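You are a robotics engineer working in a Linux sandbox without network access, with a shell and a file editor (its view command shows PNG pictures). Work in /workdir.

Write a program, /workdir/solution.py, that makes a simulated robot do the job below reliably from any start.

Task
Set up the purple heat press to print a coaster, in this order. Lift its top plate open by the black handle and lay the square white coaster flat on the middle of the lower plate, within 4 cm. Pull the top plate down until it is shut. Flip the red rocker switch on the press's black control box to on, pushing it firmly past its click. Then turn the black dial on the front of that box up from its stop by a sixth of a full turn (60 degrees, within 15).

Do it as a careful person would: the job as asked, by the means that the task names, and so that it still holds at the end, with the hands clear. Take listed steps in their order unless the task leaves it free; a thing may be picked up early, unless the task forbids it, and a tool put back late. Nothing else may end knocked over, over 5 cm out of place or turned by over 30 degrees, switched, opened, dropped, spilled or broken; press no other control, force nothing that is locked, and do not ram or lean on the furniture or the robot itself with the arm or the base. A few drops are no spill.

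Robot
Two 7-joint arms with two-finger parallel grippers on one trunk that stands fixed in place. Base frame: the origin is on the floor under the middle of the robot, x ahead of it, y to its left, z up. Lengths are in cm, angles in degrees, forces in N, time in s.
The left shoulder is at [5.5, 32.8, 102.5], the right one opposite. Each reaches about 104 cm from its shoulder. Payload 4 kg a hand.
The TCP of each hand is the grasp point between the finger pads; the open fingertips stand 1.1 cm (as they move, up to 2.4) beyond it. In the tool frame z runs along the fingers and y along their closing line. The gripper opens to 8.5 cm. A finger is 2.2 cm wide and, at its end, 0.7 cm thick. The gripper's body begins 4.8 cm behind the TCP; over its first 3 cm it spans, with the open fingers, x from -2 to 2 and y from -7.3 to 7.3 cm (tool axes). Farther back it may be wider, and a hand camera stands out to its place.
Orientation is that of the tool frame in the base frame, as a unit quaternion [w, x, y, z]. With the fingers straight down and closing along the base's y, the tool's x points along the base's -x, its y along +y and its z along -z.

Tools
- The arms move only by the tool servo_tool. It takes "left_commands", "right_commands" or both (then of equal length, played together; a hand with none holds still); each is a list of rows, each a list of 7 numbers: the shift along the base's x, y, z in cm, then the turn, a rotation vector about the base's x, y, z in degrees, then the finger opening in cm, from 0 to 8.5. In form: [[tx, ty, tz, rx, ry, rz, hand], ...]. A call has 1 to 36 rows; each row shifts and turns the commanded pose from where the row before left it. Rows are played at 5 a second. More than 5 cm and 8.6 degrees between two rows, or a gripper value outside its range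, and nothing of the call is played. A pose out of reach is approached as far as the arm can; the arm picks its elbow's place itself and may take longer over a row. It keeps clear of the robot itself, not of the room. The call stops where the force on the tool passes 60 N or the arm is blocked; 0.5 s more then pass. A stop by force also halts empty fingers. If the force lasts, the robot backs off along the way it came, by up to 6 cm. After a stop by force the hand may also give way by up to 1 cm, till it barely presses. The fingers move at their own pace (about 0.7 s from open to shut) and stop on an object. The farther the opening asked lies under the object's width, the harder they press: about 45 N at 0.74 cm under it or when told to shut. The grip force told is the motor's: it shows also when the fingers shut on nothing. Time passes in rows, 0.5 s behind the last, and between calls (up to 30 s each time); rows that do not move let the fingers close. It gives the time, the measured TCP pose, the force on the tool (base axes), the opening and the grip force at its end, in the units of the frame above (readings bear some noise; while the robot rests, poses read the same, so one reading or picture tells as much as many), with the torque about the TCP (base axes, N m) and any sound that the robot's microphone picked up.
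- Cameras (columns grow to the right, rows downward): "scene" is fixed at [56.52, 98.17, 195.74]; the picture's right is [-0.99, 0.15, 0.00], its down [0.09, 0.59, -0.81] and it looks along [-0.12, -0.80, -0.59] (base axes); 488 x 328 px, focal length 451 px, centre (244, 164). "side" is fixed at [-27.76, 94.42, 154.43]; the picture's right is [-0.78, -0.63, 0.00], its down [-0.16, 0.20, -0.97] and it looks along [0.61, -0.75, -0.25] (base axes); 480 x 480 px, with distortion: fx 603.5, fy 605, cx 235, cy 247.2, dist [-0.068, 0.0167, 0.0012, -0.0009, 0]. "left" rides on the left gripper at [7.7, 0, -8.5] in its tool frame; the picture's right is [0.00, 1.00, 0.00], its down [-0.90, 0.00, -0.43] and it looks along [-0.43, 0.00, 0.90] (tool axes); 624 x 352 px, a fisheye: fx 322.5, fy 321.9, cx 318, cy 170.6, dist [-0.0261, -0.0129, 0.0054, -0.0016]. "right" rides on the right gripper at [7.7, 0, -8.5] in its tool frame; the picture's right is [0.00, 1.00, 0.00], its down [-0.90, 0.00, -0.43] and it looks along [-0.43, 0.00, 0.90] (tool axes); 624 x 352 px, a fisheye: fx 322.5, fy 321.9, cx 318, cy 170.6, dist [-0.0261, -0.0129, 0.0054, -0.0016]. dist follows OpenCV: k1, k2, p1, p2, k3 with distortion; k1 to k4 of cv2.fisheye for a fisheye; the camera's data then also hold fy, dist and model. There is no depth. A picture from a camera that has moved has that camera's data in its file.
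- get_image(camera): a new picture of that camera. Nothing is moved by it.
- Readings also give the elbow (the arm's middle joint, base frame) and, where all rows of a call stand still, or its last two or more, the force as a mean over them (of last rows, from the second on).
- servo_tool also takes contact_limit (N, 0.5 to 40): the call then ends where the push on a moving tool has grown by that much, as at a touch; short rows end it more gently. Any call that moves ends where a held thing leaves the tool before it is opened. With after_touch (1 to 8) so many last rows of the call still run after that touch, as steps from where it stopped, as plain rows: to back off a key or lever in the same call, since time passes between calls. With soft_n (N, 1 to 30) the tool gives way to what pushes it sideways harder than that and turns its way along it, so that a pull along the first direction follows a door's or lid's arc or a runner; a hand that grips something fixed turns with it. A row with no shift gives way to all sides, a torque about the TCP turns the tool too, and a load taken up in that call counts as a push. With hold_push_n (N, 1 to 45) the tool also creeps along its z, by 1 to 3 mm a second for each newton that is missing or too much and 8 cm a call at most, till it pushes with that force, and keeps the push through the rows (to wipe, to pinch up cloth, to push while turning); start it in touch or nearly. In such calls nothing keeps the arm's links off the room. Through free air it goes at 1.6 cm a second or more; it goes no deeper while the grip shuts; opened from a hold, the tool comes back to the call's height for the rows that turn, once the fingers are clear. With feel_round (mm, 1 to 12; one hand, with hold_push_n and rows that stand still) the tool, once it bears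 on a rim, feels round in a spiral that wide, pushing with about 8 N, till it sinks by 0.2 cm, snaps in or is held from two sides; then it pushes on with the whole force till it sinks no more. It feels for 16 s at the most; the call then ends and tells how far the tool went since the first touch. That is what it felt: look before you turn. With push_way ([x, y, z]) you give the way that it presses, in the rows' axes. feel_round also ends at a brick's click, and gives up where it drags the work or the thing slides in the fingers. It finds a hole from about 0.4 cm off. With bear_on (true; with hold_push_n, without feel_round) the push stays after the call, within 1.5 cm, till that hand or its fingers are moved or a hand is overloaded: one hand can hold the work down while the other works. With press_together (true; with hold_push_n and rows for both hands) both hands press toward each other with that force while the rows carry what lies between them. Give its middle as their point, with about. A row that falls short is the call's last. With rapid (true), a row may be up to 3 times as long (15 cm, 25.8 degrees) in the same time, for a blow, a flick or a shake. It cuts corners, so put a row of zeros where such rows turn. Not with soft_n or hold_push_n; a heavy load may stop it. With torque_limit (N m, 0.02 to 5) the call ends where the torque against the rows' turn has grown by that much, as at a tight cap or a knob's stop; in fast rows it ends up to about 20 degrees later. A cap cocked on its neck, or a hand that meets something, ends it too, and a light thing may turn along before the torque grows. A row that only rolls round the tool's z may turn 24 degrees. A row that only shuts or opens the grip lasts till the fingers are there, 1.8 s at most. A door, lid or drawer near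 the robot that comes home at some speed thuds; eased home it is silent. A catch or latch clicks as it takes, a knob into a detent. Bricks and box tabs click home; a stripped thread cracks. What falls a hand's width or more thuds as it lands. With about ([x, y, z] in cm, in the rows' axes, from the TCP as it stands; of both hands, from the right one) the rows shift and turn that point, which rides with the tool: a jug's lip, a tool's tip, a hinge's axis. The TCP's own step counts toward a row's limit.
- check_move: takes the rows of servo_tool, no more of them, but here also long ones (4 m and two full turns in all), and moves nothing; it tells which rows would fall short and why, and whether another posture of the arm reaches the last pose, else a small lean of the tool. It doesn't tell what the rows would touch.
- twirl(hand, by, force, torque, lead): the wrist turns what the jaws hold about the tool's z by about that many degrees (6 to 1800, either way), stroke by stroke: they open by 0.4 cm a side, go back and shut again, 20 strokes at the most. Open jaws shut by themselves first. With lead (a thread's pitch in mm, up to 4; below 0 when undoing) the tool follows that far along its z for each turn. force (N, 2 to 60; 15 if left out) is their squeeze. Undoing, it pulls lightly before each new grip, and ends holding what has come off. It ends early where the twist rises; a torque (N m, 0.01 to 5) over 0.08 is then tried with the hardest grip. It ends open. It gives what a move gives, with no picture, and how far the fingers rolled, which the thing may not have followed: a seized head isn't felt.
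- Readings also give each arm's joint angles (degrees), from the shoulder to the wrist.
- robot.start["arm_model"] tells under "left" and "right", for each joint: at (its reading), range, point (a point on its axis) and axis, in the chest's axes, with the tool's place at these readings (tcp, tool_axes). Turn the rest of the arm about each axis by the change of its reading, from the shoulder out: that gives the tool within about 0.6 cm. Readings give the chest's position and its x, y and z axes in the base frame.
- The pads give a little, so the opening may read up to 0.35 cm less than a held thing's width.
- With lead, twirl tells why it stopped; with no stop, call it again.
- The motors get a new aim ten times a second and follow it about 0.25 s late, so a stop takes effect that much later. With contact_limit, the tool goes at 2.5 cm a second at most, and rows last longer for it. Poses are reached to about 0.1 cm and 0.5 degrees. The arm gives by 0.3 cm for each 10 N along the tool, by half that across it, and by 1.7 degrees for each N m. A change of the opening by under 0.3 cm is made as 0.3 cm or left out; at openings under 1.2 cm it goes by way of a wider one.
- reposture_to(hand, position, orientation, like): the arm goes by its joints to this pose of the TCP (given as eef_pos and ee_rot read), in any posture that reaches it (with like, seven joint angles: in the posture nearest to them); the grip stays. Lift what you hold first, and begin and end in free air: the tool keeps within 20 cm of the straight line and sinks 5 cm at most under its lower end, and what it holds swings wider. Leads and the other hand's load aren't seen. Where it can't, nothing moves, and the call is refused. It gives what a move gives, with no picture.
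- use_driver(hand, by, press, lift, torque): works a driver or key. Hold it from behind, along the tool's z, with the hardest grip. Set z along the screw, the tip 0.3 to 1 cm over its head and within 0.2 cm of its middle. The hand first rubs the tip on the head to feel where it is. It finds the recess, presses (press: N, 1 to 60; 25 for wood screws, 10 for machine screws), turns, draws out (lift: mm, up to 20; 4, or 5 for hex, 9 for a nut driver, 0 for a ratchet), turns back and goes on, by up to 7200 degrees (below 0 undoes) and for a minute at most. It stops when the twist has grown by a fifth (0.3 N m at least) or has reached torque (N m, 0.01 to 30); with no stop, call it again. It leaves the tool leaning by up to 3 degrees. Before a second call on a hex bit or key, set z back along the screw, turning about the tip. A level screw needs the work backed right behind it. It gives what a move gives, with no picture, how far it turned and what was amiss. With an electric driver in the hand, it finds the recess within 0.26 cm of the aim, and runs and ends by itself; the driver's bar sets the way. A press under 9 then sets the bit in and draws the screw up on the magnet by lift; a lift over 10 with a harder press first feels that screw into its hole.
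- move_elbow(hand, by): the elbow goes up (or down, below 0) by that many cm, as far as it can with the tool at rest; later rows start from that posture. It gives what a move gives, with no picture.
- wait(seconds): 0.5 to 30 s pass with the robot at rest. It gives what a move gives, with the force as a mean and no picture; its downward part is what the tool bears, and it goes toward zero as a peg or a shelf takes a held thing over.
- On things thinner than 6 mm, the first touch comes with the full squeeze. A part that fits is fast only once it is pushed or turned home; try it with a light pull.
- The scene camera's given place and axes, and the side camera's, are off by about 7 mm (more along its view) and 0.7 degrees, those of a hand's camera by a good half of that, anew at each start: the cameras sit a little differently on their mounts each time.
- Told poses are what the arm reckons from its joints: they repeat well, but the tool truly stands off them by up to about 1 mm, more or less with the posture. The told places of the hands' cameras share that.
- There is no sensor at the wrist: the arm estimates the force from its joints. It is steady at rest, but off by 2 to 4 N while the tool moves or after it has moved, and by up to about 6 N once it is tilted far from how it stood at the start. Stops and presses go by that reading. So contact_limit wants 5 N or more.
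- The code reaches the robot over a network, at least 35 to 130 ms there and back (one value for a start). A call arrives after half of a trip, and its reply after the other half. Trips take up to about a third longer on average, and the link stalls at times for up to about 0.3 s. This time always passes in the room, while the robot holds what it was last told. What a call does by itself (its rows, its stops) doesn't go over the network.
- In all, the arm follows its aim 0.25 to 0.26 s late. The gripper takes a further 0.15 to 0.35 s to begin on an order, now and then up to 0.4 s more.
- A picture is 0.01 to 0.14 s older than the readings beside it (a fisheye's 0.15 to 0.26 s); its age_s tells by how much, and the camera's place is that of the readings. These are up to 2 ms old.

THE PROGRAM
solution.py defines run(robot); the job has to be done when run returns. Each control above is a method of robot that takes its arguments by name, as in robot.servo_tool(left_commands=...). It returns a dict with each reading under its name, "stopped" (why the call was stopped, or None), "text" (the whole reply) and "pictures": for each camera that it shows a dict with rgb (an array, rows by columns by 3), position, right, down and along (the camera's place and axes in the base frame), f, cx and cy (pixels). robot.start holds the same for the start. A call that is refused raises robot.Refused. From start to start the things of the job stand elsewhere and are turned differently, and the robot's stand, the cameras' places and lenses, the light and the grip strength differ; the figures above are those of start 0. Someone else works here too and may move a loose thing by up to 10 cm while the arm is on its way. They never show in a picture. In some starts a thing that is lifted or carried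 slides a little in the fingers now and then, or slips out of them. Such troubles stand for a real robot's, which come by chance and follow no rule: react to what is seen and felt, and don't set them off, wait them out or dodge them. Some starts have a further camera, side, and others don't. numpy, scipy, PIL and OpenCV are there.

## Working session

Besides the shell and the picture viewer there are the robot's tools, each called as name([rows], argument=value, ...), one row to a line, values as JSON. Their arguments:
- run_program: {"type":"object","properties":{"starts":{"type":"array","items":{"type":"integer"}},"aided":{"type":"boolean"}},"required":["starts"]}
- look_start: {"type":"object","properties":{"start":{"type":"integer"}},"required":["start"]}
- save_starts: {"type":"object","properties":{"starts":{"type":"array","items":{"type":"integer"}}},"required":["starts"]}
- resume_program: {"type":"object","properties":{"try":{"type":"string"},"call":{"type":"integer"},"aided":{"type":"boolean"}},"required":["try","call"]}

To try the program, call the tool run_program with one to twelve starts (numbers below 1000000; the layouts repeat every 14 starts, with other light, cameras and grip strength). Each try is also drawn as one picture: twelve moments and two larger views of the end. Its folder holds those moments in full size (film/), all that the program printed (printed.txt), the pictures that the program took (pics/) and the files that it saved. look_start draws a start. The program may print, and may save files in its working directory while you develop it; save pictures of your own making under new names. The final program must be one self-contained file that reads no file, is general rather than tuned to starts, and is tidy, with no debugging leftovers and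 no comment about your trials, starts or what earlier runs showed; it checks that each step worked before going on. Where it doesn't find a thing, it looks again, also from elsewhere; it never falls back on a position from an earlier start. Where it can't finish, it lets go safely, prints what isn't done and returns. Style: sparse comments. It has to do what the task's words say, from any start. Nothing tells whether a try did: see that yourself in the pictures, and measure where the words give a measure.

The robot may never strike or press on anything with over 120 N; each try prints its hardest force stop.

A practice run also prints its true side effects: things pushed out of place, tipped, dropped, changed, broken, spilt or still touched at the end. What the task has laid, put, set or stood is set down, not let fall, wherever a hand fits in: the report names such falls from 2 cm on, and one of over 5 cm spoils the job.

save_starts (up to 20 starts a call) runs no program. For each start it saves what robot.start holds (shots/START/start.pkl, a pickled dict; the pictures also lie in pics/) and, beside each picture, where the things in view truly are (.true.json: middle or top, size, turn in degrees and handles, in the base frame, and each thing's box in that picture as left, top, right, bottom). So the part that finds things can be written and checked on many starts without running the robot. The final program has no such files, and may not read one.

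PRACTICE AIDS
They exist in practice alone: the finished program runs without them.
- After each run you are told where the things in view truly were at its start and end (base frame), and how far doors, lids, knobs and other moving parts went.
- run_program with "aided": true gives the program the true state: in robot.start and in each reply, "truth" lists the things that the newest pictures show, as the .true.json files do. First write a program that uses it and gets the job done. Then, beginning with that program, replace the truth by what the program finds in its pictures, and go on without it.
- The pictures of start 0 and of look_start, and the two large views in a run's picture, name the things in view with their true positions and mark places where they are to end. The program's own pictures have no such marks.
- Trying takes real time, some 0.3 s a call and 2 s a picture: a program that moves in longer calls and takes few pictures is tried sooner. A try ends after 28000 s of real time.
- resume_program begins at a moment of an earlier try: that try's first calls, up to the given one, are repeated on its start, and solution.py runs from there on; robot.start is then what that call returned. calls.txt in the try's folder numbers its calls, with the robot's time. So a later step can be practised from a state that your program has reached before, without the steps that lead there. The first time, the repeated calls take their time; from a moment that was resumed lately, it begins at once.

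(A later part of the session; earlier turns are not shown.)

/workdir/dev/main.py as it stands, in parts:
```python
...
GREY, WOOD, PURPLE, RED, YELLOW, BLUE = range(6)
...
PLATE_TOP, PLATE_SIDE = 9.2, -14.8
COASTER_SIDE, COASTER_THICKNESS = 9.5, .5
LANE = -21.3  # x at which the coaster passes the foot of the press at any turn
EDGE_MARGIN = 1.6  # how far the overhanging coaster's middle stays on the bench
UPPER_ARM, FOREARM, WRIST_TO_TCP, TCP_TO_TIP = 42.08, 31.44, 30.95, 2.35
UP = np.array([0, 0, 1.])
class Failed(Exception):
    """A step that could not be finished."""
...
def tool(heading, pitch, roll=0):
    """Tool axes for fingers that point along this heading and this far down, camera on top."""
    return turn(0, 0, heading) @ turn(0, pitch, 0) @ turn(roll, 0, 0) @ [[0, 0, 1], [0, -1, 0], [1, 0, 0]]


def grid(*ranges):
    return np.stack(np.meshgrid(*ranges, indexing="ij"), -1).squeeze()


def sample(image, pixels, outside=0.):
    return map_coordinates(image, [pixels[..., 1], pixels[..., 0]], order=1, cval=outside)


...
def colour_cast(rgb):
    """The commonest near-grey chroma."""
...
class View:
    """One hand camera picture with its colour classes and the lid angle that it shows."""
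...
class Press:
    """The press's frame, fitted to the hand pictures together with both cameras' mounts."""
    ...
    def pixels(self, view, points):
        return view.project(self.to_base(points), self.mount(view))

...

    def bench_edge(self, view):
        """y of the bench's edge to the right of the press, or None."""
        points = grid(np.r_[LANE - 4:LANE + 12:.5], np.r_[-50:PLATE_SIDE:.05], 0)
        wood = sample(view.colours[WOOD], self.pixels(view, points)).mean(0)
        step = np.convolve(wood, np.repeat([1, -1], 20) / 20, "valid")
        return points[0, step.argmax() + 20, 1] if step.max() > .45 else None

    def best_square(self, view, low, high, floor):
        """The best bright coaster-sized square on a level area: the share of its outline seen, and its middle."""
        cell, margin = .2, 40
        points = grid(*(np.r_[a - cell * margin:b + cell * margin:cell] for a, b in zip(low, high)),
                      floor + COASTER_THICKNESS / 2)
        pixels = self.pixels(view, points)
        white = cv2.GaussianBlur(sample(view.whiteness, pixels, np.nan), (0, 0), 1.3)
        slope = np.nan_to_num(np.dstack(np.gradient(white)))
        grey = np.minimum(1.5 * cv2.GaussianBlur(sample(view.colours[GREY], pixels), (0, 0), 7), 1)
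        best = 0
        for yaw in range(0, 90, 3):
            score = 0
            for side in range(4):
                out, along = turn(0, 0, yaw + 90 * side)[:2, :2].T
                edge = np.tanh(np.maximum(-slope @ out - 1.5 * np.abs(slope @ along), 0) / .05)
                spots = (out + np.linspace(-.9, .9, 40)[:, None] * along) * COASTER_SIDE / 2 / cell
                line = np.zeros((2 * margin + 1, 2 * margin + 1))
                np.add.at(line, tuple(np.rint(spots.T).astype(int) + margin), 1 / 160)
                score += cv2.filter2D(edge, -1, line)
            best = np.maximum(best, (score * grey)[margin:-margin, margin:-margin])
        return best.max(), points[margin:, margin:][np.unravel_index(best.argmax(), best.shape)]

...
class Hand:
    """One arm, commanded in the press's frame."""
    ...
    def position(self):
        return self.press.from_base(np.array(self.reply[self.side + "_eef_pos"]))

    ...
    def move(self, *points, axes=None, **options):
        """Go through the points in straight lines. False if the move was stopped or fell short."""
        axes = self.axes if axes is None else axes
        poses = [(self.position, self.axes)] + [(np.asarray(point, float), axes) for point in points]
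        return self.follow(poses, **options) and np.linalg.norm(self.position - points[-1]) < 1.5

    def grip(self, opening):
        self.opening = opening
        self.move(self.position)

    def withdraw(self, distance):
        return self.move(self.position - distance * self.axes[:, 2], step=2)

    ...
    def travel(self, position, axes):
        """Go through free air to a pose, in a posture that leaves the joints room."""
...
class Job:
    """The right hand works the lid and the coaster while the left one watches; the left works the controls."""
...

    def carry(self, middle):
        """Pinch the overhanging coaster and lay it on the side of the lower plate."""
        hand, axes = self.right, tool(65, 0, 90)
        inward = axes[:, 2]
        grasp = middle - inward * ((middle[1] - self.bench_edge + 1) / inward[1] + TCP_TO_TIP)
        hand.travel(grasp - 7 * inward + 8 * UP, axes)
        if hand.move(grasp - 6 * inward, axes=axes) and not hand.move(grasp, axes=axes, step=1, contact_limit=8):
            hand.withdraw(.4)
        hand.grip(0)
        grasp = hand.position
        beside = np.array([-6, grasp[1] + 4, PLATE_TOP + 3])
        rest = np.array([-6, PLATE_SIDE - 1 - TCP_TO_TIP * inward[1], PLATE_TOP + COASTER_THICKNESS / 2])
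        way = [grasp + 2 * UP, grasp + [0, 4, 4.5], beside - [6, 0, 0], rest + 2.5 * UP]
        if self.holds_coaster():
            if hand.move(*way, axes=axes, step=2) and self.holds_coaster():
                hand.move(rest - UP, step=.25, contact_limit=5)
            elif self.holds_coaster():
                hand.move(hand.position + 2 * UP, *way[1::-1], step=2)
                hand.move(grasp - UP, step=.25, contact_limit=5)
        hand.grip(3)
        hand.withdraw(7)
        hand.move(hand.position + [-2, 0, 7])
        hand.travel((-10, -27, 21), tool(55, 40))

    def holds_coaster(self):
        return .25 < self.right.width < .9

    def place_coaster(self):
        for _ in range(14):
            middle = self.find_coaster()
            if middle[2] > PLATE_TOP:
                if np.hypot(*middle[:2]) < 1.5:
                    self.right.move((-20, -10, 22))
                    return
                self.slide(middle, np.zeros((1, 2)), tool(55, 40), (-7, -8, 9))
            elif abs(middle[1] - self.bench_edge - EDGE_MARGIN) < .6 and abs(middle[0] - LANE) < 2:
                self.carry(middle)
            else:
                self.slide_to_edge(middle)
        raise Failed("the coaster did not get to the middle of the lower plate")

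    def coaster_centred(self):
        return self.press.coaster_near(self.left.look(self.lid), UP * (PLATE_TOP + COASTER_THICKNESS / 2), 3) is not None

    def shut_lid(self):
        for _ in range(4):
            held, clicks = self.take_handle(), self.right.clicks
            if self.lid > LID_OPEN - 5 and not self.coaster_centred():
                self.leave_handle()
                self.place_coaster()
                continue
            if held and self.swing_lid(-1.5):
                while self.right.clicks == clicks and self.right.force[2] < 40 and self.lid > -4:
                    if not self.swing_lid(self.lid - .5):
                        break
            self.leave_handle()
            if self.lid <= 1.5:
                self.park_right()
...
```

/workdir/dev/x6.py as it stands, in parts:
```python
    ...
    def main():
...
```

```bash
cd /workdir/dev; python3 - <<'E'
s=open('main.py').read()
a=s.index('    def bench_edge'); b=s.index('    def best_square')
s=s[:a]+'''    def bench_edge(self, view):
        """y at which the lane meets the long straight end of the wood to the right of the press, or None."""
        points = grid(np.r_[LANE - 5:20:.5], np.r_[-60:PLATE_SIDE:.1], 0)
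        found = []
        for slant in np.r_[-.4:.41:.02]:
            slanted = points + (points[..., :1] - LANE) * [0, slant, 0]
            wood = sample(view.colours[WOOD], self.pixels(view, slanted)).mean(0)
            step = np.convolve(wood, np.repeat([1, -1], 6) / 6, "valid")
            found.append((step.max(), points[0, step.argmax() + 6, 1] - .05))
        share, edge = max(found)
        return edge if share > .4 else None

'''+s[b:]
a=s.index('    def carry'); b=s.index('    def place_coaster')
s=s[:a]+'''    def holds_coaster(self):
        return .25 < self.right.width < .9

    def pinch(self, middle, axes):
        """Take the overhanging coaster by its faces, with the fingertips just short of the bench."""
        hand, inward = self.right, axes[:, 2]
        grasp = middle - inward * ((middle[1] - self.bench_edge + 1) / inward[1] + TCP_TO_TIP)
        hand.travel(grasp - 7 * inward + 8 * UP, axes)
        if hand.move(grasp - 6 * inward, axes=axes, contact_limit=10):
            if not hand.move(grasp, axes=axes, step=1, contact_limit=8):
                hand.withdraw(.4)
            if np.linalg.norm(hand.position - grasp) < 1.5:
                hand.grip(0)
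        return self.holds_coaster()

    def carry(self, middle):
        """Bring the coaster from the bench's edge to the side of the lower plate, or back if the way is blocked."""
        hand, axes = self.right, tool(65, 0, 90)
        if self.pinch(middle, axes):
            grasp = hand.position
            rest = np.array([-6, PLATE_SIDE - 1 - TCP_TO_TIP * axes[1, 2], PLATE_TOP + COASTER_THICKNESS / 2])
            way = [grasp + 2 * UP, grasp + [0, 4, 4.5], np.array([-12, grasp[1] + 4, PLATE_TOP + 3]), rest + 2.5 * UP]
            if not hand.move(*way, axes=axes, step=2) and self.holds_coaster():
                hand.move(*[point for point in way[:0:-1] if point[0] < hand.position[0]], way[0], step=2)
                rest = grasp
            if self.holds_coaster():
                hand.move(rest - UP, step=.25, contact_limit=5)
        hand.grip(3)
        hand.withdraw(7)
        hand.move(hand.position + [-2, 0, 7])
        hand.travel((-10, -27, 21), tool(55, 40))

'''+s[b:]
s=s.replace("abs(middle[1] - self.bench_edge - EDGE_MARGIN) < .6","-.4 < middle[1] - self.bench_edge - EDGE_MARGIN < .7")
open('main.py','w').write(s)
E
cat > ld.py <<'E'
import pickle,glob,numpy as np
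from main import *
np.set_printoptions(precision=2,suppress=True,linewidth=200)
def load(pat):
    for f in sorted(glob.glob(f'/workdir/runs/{pat}/data.pkl')):
        d=pickle.load(open(f,'rb')); d['name']=f.split('/')[-2]; p=d['pics']; cast={}
        for k in p: cast.setdefault(p[k]['side'],None)
        for s in cast: cast[s]=colour_cast([c for c in p.values() if c['side']==s][0]['rgb'])
        def V(k,p=p,cast=cast):
            P=Press(); P.state=p[k]['state'].copy(); return P,View(p[k],p[k]['side'],cast[p[k]['side']],p[k]['lid'])
        d['V']=V; d['cast']=cast; yield d
E
python3 - <<'E'
from ld import *
import main,inspect,time
src=inspect.getsource(Press.bench_edge).replace("return edge if share > .4 else None","return np.array([share,edge])")
import textwrap; exec(textwrap.dedent(src),main.__dict__)
for d in load('01[45]_start*'):
    P,v=d['V']('11'); P.state=d['pics']['14']['state']; t=time.time()
    print(d['name'],main.bench_edge(P,v),round(time.time()-t,1),d['cast'],[int(d['pics'][k]['rgb'].mean()) for k in ('4','6')])
E
```

```text
014_start12 [  0.75 -27.95] 0.2 {'left': array([ 0.01, -0.01]), 'right': array([ 0.04, -0.04])} [80, 71]
014_start8 [  0.68 -27.85] 0.2 {'left': array([-0.01, -0.01]), 'right': array([ 0.04, -0.01])} [70, 73]
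015_start20 [  0.63 -27.85] 0.3 {'left': array([ 0.03, -0.01]), 'right': array([ 0.03, -0.01])} [86, 80]
015_start21 [  0.76 -27.85] 0.3 {'left': array([-0.04,  0.01]), 'right': array([-0.04,  0.03])} [79, 75]
015_start22 [  0.76 -27.85] 0.3 {'left': array([ 0.04, -0.04]), 'right': array([ 0.06, -0.04])} [93, 83]
015_start23 [  0.69 -27.95] 0.2 {'left': array([-0.03,  0.04]), 'right': array([-0.01,  0.04])} [86, 89]
015_start24 [  0.73 -28.15] 0.2 {'left': array([-0.01,  0.01]), 'right': array([-0.03,  0.01])} [104, 103]
015_start25 [  0.72 -27.95] 0.2 {'left': array([ 0.1 , -0.06]), 'right': array([ 0.03, -0.03])} [66, 79]
015_start26 [  0.69 -27.95] 0.2 {'left': array([-0.07,  0.03]), 'right': array([-0.01, -0.01])} [80, 61]
015_start27 [  0.75 -28.05] 0.2 {'left': array([-0.03,  0.06]), 'right': array([-0.03,  0.07])} [89, 81]
015_start28 [  0.75 -27.95] 0.2 {'left': array([-0.07,  0.04]), 'right': array([-0.01, -0.01])} [85, 81]
015_start29 [  0.67 -27.85] 0.2 {'left': array([-0.04,  0.01]), 'right': array([-0.01, -0.01])} [83, 89]
015_start30 [  0.75 -27.95] 0.2 {'left': array([ 0.04, -0.07]), 'right': array([ 0.04, -0.07])} [86, 88]
015_start31 [  0.65 -27.75] 0.2 {'left': array([-0.01, -0.01]), 'right': array([-0.01,  0.01])} [78, 75]
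```

```bash
cd /workdir/dev; cat > inj.py <<'E'


# ---- fault injection: drop during the carry ----
_follow = Hand.follow
def follow(s, poses, step=3., **o):
    if len(poses) == 5 and s.opening == 0 and step == 2 and not getattr(s, 'dropped', 0):
        s.dropped = 1
        y = [t for t in s.robot.start['truth'] if t['name'] == 'coaster blank'][0]['centre'][1]
        u = {-9.1: 1., 9.8: 2., 3.3: 3., -24.1: 3.45, -12.4: 3.65, -16.0: 3.85}[y]
        k = int(u); p = poses[k][0] + (u - k) * (poses[min(k + 1, 4)][0] - poses[k][0])
        _follow(s, poses[:k + 1] + [(p, poses[k][1])], step)
        s.grip(3); s.move(s.position); print('dropped at', u, s.position)
        return False
    return _follow(s, poses, step, **o)
Hand.follow = follow
def _stop(s): raise Failed('enough')
Job.shut_lid = _stop
E
cat main.py wrap.py inj.py > ../solution.py
```

```text
(no output)
```

run_program(starts=[0,1,2,3,7,9], aided=true)

```text
start 0: the program ran to its end; ended at 165 s after 64 calls; force stops 0; side effects: coaster blank on the floor; coaster blank was dropped, not set down; picture: runs/016_start0/film.png
truly, at the start (base frame, cm): heat press top platen middle [63.4, -10.0, 102.4], turned to -0.0 degrees (shut 0.0, open 50.0); coaster blank middle [41.6, -9.1, 90.2], turned 172.0 degrees; heat press power switch middle [53.7, 9.5, 93.8], turned to -7.0 degrees (shut -7.0, open 7.0); heat press heat dial middle [53.0, 15.2, 93.8], turned to -0.0 degrees (shut 0.0, open 120.0); mug blank middle [42.0, 30.6, 94.8], turned -90.0 degrees; mug press jaw middle [56.9, 51.3, 97.0], turned to 80.0 degrees (shut 0.0, open 80.0); mug press heat dial middle [56.0, 60.2, 93.8], turned to -0.0 degrees (shut 0.0, open 120.0); press bench middle drawer middle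 [51.8, 45.0, 75.3], slid to 0.0 (shut 0.0, open 37.4); press cloth middle [44.0, 70.0, 90.3], its own corners [[50.6, 63.4, 90.1], [50.7, 64.0, 90.3], [50.3, 63.9, 90.4], [49.9, 63.5, 90.6]], 27% lying open
truly, at the end (base frame, cm): heat press top platen middle [69.1, -10.0, 115.0], turned to 49.1 degrees (shut 0.0, open 50.0); coaster blank middle [66.4, -56.7, 0.2], turned -167.0 degrees; heat press lower platen top [62.0, -10.0, 99.2], turned -90.0 degrees; heat press power switch middle [53.7, 9.5, 93.8], turned to -7.0 degrees (shut -7.0, open 7.0); heat press heat dial middle [53.0, 15.2, 93.8], turned to -0.0 degrees (shut 0.0, open 120.0); mug blank middle [42.0, 30.6, 94.8], turned -90.0 degrees; mug press jaw middle [56.9, 51.3, 97.0], turned to 80.0 degrees (shut 0.0, open 80.0); mug press power switch middle [56.7, 54.5, 93.8], turned to -7.0 degrees (shut -7.0, open 7.0)
truly, parts that move: heat press top platen turns from 0 (shut) to 50 (open) degrees: -0 at the start, -0 to 49.1 on the way, 49.1 at the end; heat press power switch turns from -7 (shut) to 7 (open) degrees: -7 at the start, -7 to -7 on the way, -7 at the end; heat press heat dial turns from 0 (shut) to 120 (open) degrees: -0 at the start, -0 to -0 on the way, -0 at the end; mug press jaw turns from 0 (shut) to 80 (open) degrees: 80 at the start, 80 to 80 on the way, 80 at the end; mug press heat dial turns from 0 (shut) to 120 (open) degrees: -0 at the start, -0 to -0 on the way, -0 at the end; press bench middle drawer slides from 0 (shut) to 374 (open) mm: 0 at the start, 0 to 0 on the way, 0 at the end; mug press power switch turns from -7 (shut) to 7 (open) degrees: -7 at the start, -7 to -7 on the way, -7 at the end
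dropped at 1.0 [-23.5  -31.07   2.29]
Stopped: the coaster was not found. Not done: lay the coaster on the lower plate; shut the top plate; switch the press on; turn the dial.
calls 64 press [ 61.98 -10.1   89.97   0.08]

start 1: the program ran to its end; ended at 203 s after 86 calls; force stops 0; side effects: none; picture: runs/016_start1/film.png
truly, at the start (base frame, cm): heat press top platen middle [68.4, -10.0, 102.4], turned to -0.0 degrees (shut 0.0, open 50.0); coaster blank middle [44.9, 9.8, 90.2], turned 134.0 degrees; heat press power switch middle [58.7, 9.5, 93.8], turned to -7.0 degrees (shut -7.0, open 7.0); heat press heat dial middle [58.0, 15.2, 93.8], turned to -0.0 degrees (shut 0.0, open 120.0); mug blank middle [47.0, 38.0, 94.8], turned -90.0 degrees; mug press jaw middle [61.9, 51.3, 97.0], turned to 80.0 degrees (shut 0.0, open 80.0); mug press heat dial middle [61.0, 60.2, 93.8], turned to -0.0 degrees (shut 0.0, open 120.0); press bench middle drawer middle [56.8, 45.0, 75.3], slid to 0.0 (shut 0.0, open 37.4); press cloth middle [49.0, 70.0, 90.3], its own corners [[55.6, 63.4, 90.1], [55.7, 64.0, 90.3], [55.3, 63.9, 90.4], [54.9, 63.5, 90.6]], 27% lying open
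truly, at the end (base frame, cm): heat press top platen middle [74.1, -10.0, 115.0], turned to 49.4 degrees (shut 0.0, open 50.0); coaster blank middle [66.7, -10.4, 99.4], turned 135.0 degrees; heat press lower platen top [67.0, -10.0, 99.2], turned -90.0 degrees; heat press power switch middle [58.7, 9.5, 93.8], turned to -7.0 degrees (shut -7.0, open 7.0); heat press heat dial middle [58.0, 15.2, 93.8], turned to -0.0 degrees (shut 0.0, open 120.0); mug blank middle [47.0, 38.0, 94.8], turned -90.0 degrees; mug press jaw middle [61.9, 51.3, 97.0], turned to 80.0 degrees (shut 0.0, open 80.0); mug press power switch middle [61.7, 54.5, 93.8], turned to -7.0 degrees (shut -7.0, open 7.0)
truly, parts that move: heat press top platen turns from 0 (shut) to 50 (open) degrees: -0 at the start, -0 to 49.4 on the way, 49.4 at the end; heat press power switch turns from -7 (shut) to 7 (open) degrees: -7 at the start, -7 to -7 on the way, -7 at the end; heat press heat dial turns from 0 (shut) to 120 (open) degrees: -0 at the start, -0 to -0 on the way, -0 at the end; mug press jaw turns from 0 (shut) to 80 (open) degrees: 80 at the start, 80 to 80 on the way, 80 at the end; mug press heat dial turns from 0 (shut) to 120 (open) degrees: -0 at the start, -0 to -0 on the way, -0 at the end; press bench middle drawer slides from 0 (shut) to 374 (open) mm: 0 at the start, 0 to 0 on the way, 0 at the end; mug press power switch turns from -7 (shut) to 7 (open) degrees: -7 at the start, -7 to -7 on the way, -7 at the end
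dropped at 2.0 [-23.88 -27.18   4.69]
Stopped: enough. Not done: shut the top plate; switch the press on; turn the dial.
calls 86 press [ 66.76 -10.14  90.01   0.23]

start 2: the program ran to its end; ended at 171 s after 66 calls; force stops 0; side effects: coaster blank on the floor; coaster blank was dropped, not set down; picture: runs/016_start2/film.png
truly, at the start (base frame, cm): heat press top platen middle [78.4, -10.0, 102.4], turned to -0.0 degrees (shut 0.0, open 50.0); coaster blank middle [56.1, 3.3, 90.2], turned 55.0 degrees; heat press power switch middle [68.7, 9.5, 93.8], turned to -7.0 degrees (shut -7.0, open 7.0); heat press heat dial middle [68.0, 15.2, 93.8], turned to -0.0 degrees (shut 0.0, open 120.0); mug blank middle [57.0, 36.7, 94.8], turned -90.0 degrees; mug press jaw middle [71.9, 51.3, 97.0], turned to 80.0 degrees (shut 0.0, open 80.0)
truly, at the end (base frame, cm): heat press top platen middle [83.9, -10.0, 114.8], turned to 48.3 degrees (shut 0.0, open 50.0); coaster blank middle [65.7, -38.6, 0.2], turned -106.0 degrees; heat press lower platen top [77.0, -10.0, 99.2], turned -90.0 degrees; heat press power switch middle [68.7, 9.5, 93.8], turned to -7.0 degrees (shut -7.0, open 7.0); heat press heat dial middle [68.0, 15.2, 93.8], turned to -0.0 degrees (shut 0.0, open 120.0); mug blank middle [57.0, 36.7, 94.8], turned -90.0 degrees; mug press jaw middle [71.9, 51.3, 97.0], turned to 80.0 degrees (shut 0.0, open 80.0); mug press power switch middle [71.7, 54.5, 93.8], turned to -7.0 degrees (shut -7.0, open 7.0)
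truly, parts that move: heat press top platen turns from 0 (shut) to 50 (open) degrees: -0 at the start, -0 to 48.3 on the way, 48.3 at the end; heat press power switch turns from -7 (shut) to 7 (open) degrees: -7 at the start, -7 to -7 on the way, -7 at the end; heat press heat dial turns from 0 (shut) to 120 (open) degrees: -0 at the start, -0 to -0 on the way, -0 at the end; mug press jaw turns from 0 (shut) to 80 (open) degrees: 80 at the start, 80 to 80 on the way, 80 at the end; mug press power switch turns from -7 (shut) to 7 (open) degrees: -7 at the start, -7 to -7 on the way, -7 at the end; mug press heat dial turns from 0 (shut) to 120 (open) degrees: -0 at the start, -0 to -0 on the way, -0 at the end
dropped at 3.0 [-11.97 -27.06  12.18]
Stopped: the coaster was not found. Not done: lay the coaster on the lower plate; shut the top plate; switch the press on; turn the dial.
calls 66 press [76.95 -9.91 89.92  0.25]

start 3: the program ran to its end; ended at 184 s after 85 calls; force stops 0; side effects: none; picture: runs/016_start3/film.png
truly, at the start (base frame, cm): heat press top platen middle [73.4, -5.0, 102.4], turned to -0.0 degrees (shut 0.0, open 50.0); coaster blank middle [49.6, -24.1, 90.2], turned 162.0 degrees; heat press power switch middle [63.7, 14.5, 93.8], turned to -7.0 degrees (shut -7.0, open 7.0); heat press heat dial middle [63.0, 20.2, 93.8], turned to -0.0 degrees (shut 0.0, open 120.0); mug blank middle [52.0, 21.2, 94.8], turned -90.0 degrees; mug press jaw middle [66.9, 56.3, 97.0], turned to 80.0 degrees (shut 0.0, open 80.0)
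truly, at the end (base frame, cm): heat press top platen middle [78.9, -5.0, 114.8], turned to 48.3 degrees (shut 0.0, open 50.0); coaster blank middle [71.8, -5.5, 99.4], turned -161.0 degrees; heat press lower platen top [72.0, -5.0, 99.2], turned -90.0 degrees; heat press power switch middle [63.7, 14.5, 93.8], turned to -7.0 degrees (shut -7.0, open 7.0); heat press heat dial middle [63.0, 20.2, 93.8], turned to -0.0 degrees (shut 0.0, open 120.0); mug press jaw middle [66.9, 56.3, 97.0], turned to 80.0 degrees (shut 0.0, open 80.0); mug blank middle [52.0, 21.2, 94.8], turned -90.0 degrees; mug press power switch middle [66.7, 59.5, 93.8], turned to -7.0 degrees (shut -7.0, open 7.0)
truly, parts that move: heat press top platen turns from 0 (shut) to 50 (open) degrees: -0 at the start, -0 to 48.3 on the way, 48.3 at the end; heat press power switch turns from -7 (shut) to 7 (open) degrees: -7 at the start, -7 to -7 on the way, -7 at the end; heat press heat dial turns from 0 (shut) to 120 (open) degrees: -0 at the start, -0 to -0 on the way, -0 at the end; mug press jaw turns from 0 (shut) to 80 (open) degrees: 80 at the start, 80 to 80 on the way, 80 at the end; mug press power switch turns from -7 (shut) to 7 (open) degrees: -7 at the start, -7 to -7 on the way, -7 at the end; mug press heat dial turns from 0 (shut) to 120 (open) degrees: -0 at the start, -0 to -0 on the way, -0 at the end
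dropped at 3.45 [ -9.23 -23.06  11.95]
Stopped: enough. Not done: shut the top plate; switch the press on; turn the dial.
calls 85 press [72.01 -4.84 89.81  0.16]

start 7: the program ran to its end; ended at 165 s after 62 calls; force stops 0; side effects: coaster blank on the floor; picture: runs/016_start7/film.png
truly, at the start (base frame, cm): heat press top platen middle [58.4, -5.0, 102.4], turned to -0.0 degrees (shut 0.0, open 50.0); coaster blank middle [35.0, -12.4, 90.2], turned -83.0 degrees; heat press power switch middle [48.7, 14.5, 93.8], turned to -7.0 degrees (shut -7.0, open 7.0); heat press heat dial middle [48.0, 20.2, 93.8], turned to -0.0 degrees (shut 0.0, open 120.0); mug blank middle [37.0, 13.6, 94.8], turned -90.0 degrees; mug press jaw middle [51.9, 56.3, 97.0], turned to 80.0 degrees (shut 0.0, open 80.0); mug press heat dial middle [51.0, 65.2, 93.8], turned to -0.0 degrees (shut 0.0, open 120.0); press bench middle drawer middle [46.8, 50.0, 75.3], slid to 0.0 (shut 0.0, open 37.4)
truly, at the end (base frame, cm): heat press top platen middle [64.1, -5.0, 115.0], turned to 49.2 degrees (shut 0.0, open 50.0); coaster blank middle [45.0, -72.4, 0.2], turned 109.0 degrees; heat press lower platen top [57.0, -5.0, 99.2], turned -90.0 degrees; heat press power switch middle [48.7, 14.5, 93.8], turned to -7.0 degrees (shut -7.0, open 7.0); heat press heat dial middle [48.0, 20.2, 93.8], turned to -0.0 degrees (shut 0.0, open 120.0); mug press jaw middle [51.9, 56.3, 97.0], turned to 80.0 degrees (shut 0.0, open 80.0); mug press power switch middle [51.7, 59.5, 93.8], turned to -7.0 degrees (shut -7.0, open 7.0); mug blank middle [37.0, 13.6, 94.8], turned -90.0 degrees
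truly, parts that move: heat press top platen turns from 0 (shut) to 50 (open) degrees: -0 at the start, -0 to 49.2 on the way, 49.2 at the end; heat press power switch turns from -7 (shut) to 7 (open) degrees: -7 at the start, -7 to -7 on the way, -7 at the end; heat press heat dial turns from 0 (shut) to 120 (open) degrees: -0 at the start, -0 to -0 on the way, -0 at the end; mug press jaw turns from 0 (shut) to 80 (open) degrees: 80 at the start, 80 to 80 on the way, 80 at the end; mug press heat dial turns from 0 (shut) to 120 (open) degrees: -0 at the start, -0 to -0 on the way, -0 at the end; press bench middle drawer slides from 0 (shut) to 374 (open) mm: 0 at the start, 0 to 0 on the way, 0 at the end; mug press power switch turns from -7 (shut) to 7 (open) degrees: -7 at the start, -7 to -7 on the way, -7 at the end
dropped at 3.65 [ -8.11 -21.19  11.93]
Stopped: the coaster was not found. Not done: lay the coaster on the lower plate; shut the top plate; switch the press on; turn the dial.
calls 62 press [56.99 -5.   89.89  0.13]

start 9: the program ran to its end; ended at 200 s after 83 calls; force stops 0; side effects: none; picture: runs/016_start9/film.png
truly, at the start (base frame, cm): heat press top platen middle [68.4, -10.0, 102.4], turned to -0.0 degrees (shut 0.0, open 50.0); coaster blank middle [45.0, -16.0, 90.2], turned 65.0 degrees; heat press power switch middle [58.7, 9.5, 93.8], turned to -7.0 degrees (shut -7.0, open 7.0); heat press heat dial middle [58.0, 15.2, 93.8], turned to -0.0 degrees (shut 0.0, open 120.0); mug blank middle [47.0, 15.1, 94.8], turned -90.0 degrees; mug press jaw middle [61.9, 51.3, 97.0], turned to 80.0 degrees (shut 0.0, open 80.0); mug press power switch middle [61.7, 54.5, 93.8], turned to -7.0 degrees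 (shut -7.0, open 7.0); mug press heat dial middle [61.0, 60.2, 93.8], turned to -0.0 degrees (shut 0.0, open 120.0); press bench middle drawer middle [56.8, 45.0, 75.3], slid to 0.0 (shut 0.0, open 37.4); press cloth middle [49.0, 70.0, 90.3], its own corners [[55.6, 63.4, 90.1], [55.7, 64.0, 90.3], [55.3, 63.9, 90.4], [54.9, 63.5, 90.6]], 27% lying open
truly, at the end (base frame, cm): heat press top platen middle [74.0, -10.0, 114.9], turned to 49.0 degrees (shut 0.0, open 50.0); coaster blank middle [67.3, -10.5, 99.4], turned 71.0 degrees; heat press lower platen top [67.0, -10.0, 99.2], turned -90.0 degrees; heat press power switch middle [58.7, 9.5, 93.8], turned to -7.0 degrees (shut -7.0, open 7.0); heat press heat dial middle [58.0, 15.2, 93.8], turned to -0.0 degrees (shut 0.0, open 120.0); mug press jaw middle [61.9, 51.3, 97.0], turned to 80.0 degrees (shut 0.0, open 80.0); mug blank middle [47.0, 15.1, 94.8], turned -90.0 degrees; mug press power switch middle [61.7, 54.5, 93.8], turned to -7.0 degrees (shut -7.0, open 7.0); mug press heat dial middle [61.0, 60.2, 93.8], turned to -0.0 degrees (shut 0.0, open 120.0)
truly, parts that move: heat press top platen turns from 0 (shut) to 50 (open) degrees: -0 at the start, -0 to 49 on the way, 49 at the end; heat press power switch turns from -7 (shut) to 7 (open) degrees: -7 at the start, -7 to -7 on the way, -7 at the end; heat press heat dial turns from 0 (shut) to 120 (open) degrees: -0 at the start, -0 to -0 on the way, -0 at the end; mug press jaw turns from 0 (shut) to 80 (open) degrees: 80 at the start, 80 to 80 on the way, 80 at the end; mug press power switch turns from -7 (shut) to 7 (open) degrees: -7 at the start, -7 to -7 on the way, -7 at the end; mug press heat dial turns from 0 (shut) to 120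 (open) degrees: -0 at the start, -0 to -0 on the way, -0 at the end; press bench middle drawer slides from 0 (shut) to 374 (open) mm: 0 at the start, 0 to 0 on the way, 0 at the end
dropped at 3.85 [ -6.93 -19.25  11.97]
Stopped: enough. Not done: shut the top plate; switch the press on; turn the dial.
calls 83 press [ 66.97 -10.19  90.01  -0.16]
```

```bash
cd /workdir; cp dev/main.py solution.py; python3 dev/summ.py 016 | cut -c1-260; ls runs/016_start0/film; python3 - <<'E'
import cv2,glob,numpy as np
ims=[]
for s in (0,2,7):
    fs=sorted(glob.glob(f'/workdir/runs/016_start{s}/film/*.png'))
    row=[cv2.resize(cv2.imread(f),(400,269)) for f in fs[7:10]]
    for im,f in zip(row,fs[7:10]): cv2.putText(im,f.split('/')[-1],(5,15),0,.5,(0,255,255))
    ims.append(np.hstack(row))
cv2.imwrite('/workdir/view/a.png',np.vstack(ims))
E
grep carry runs/016_start0/log.txt | cut -c1-120
```

```text
0 [186, 118] lid50.0 Fr0.99(-20.4,1) .99 .59 .57 .57 .55 Fr0.95(-21.4,-26.4) Fr0.36(0,-28.6) Fl0.50(12.8,17.2) Fr0.38(-28,-35.4) Fr0.39(-11.2,-32.6) Fr0.39(3.2,24.4) Fr0.47(2.8,39.8) Fr0.44(-27.8,-30.2) {}
1 [183, 136] lid50.0 Fr0.99(-22,20) .00 .59 .59 .58 .57 .57 Fr0.97(-21.6,-26.4) Fr0.41(-29.8,10.4) Fl0.85(-22.2,-24.4) .00 .54 .57 Fr0.96(-21.6,-26) Fr1.00(-3.4,-13^) .00 .59 Fr0.96(-0,-0.2^) {}
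2 [160, 147] lid48.5 Fr0.99(-20.8,13.4) .00 .61 .62 .62 .61 .63 Fr0.86(-21.6,-26.4) Fr0.36(3.8,-30.8) Fl0.49(1.6,17.6) Fr0.36(-26.6,-33.6) Fr0.41(-28.2,-12.8) Fr0.40(4.2,23.8) Fr0.46(2.8,39.6) Fr0.34(-23.2,-30.6) {}
3 [181, 171] lid49.0 Fr0.40(-22.4,-19) Fl0.79(-22.6,-19.4) .00 .52 .55 .55 Fr0.88(-21.4,-26.6) Fr0.38(-12.6,-26.8) Fl0.63(-17.6,20.6) Fr1.00(-12.6,-26.8) .00 .58 .58 Fr0.99(-21.6,-26) Fr1.00(-3.6,-12.8^) .98 .60 Fr0.94(-0.2,-0.4^) {}
7 [165, 109] lid50.0 Fr0.78(-22,-7.4) .00 .58 .58 .57 Fr0.94(-21.4,-26.4) Fr0.36(4.8,-30.8) Fl0.63(-17.8,11.4) Fr0.43(-30.4,-12.4) Fr0.44(-8,-32.6) Fr0.45(-31,20.8) Fr0.46(3.6,41) Fr0.37(-25.2,-30.2) {}
9 [184, 141] lid49.5 Fr0.88(-21.8,-5.8) .98 .56 .58 .57 .59 Fr0.87(-21.2,-26.6) Fr0.78(1.6,-24.4) .00 .56 .57 Fr0.95(-21.4,-26.2) Fr1.00(-3.8,-13^) .00 .59 Fr0.98(0.4,-0.4^) {}
00_0s.png
01_20s.png
02_34s.png
03_58s.png
04_72s.png
05_92s.png
06_98s.png
07_110s.png
08_126s.png
09_141s.png
10_152s.png
11_165s.png
42 carry/pinch r rep t119 [-26.56 -37.43   8.29] f [-1 -1 -1] w 3.0 q [-70  54  -1 104 -48 105  73]
43 carry/pinch r ser t123 [-26.15 -36.53   0.2 ] f [ 0 -1  1] w 3.0 q [-69  64  -1 103 -47  98  80]
44 carry/pinch r ser t126 [-23.49 -31.03   0.26] f [-2 -2  1] w 3.0 q [-65  64  -4 110 -52  92  83]
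45 carry/pinch r ser t127 [-23.49 -31.06   0.29] f [-1 -2  0] w 0.47 q [-65  64  -4 110 -52  92  83]
46 place_coaster/carry r ser t128 [-23.5  -31.07   2.3 ] f [-1  0 -1] w 0.47 q [-65  61  -4 111 -52  93  81]
47 place_coaster/carry r ser t130 [-23.5  -31.07   2.29] f [-1  0 -1] w 3.0 q [-65  61  -4 111 -52  93  81]
48 place_coaster/carry r ser t130 [-23.5  -31.07   2.29] f [-1  0 -1] w 3.0 q [-65  61  -4 111 -52  93  81]
49 place_coaster/carry r ser t131 [-23.5  -31.07   2.29] f [-1  0 -1] w 3.0 q [-65  61  -4 111 -52  93  81]
50 place_coaster/carry r ser t133 [-26.42 -37.43   2.28] f [ 0 -2  1] w 3.0 q [-70  62  -2 102 -47 100  78]
51 place_coaster/carry r ser t134 [-28.45 -37.39   9.24] f [-2  0  1] w 3.0 q [-72  52   0 106 -46 106  74] heard: thud
52 place_coaster/carry r rep t136 [-10.02 -26.95  21.05] f [-1 -1  1] w 3.0 q [-36  15   0  97 -52  76 108]
```

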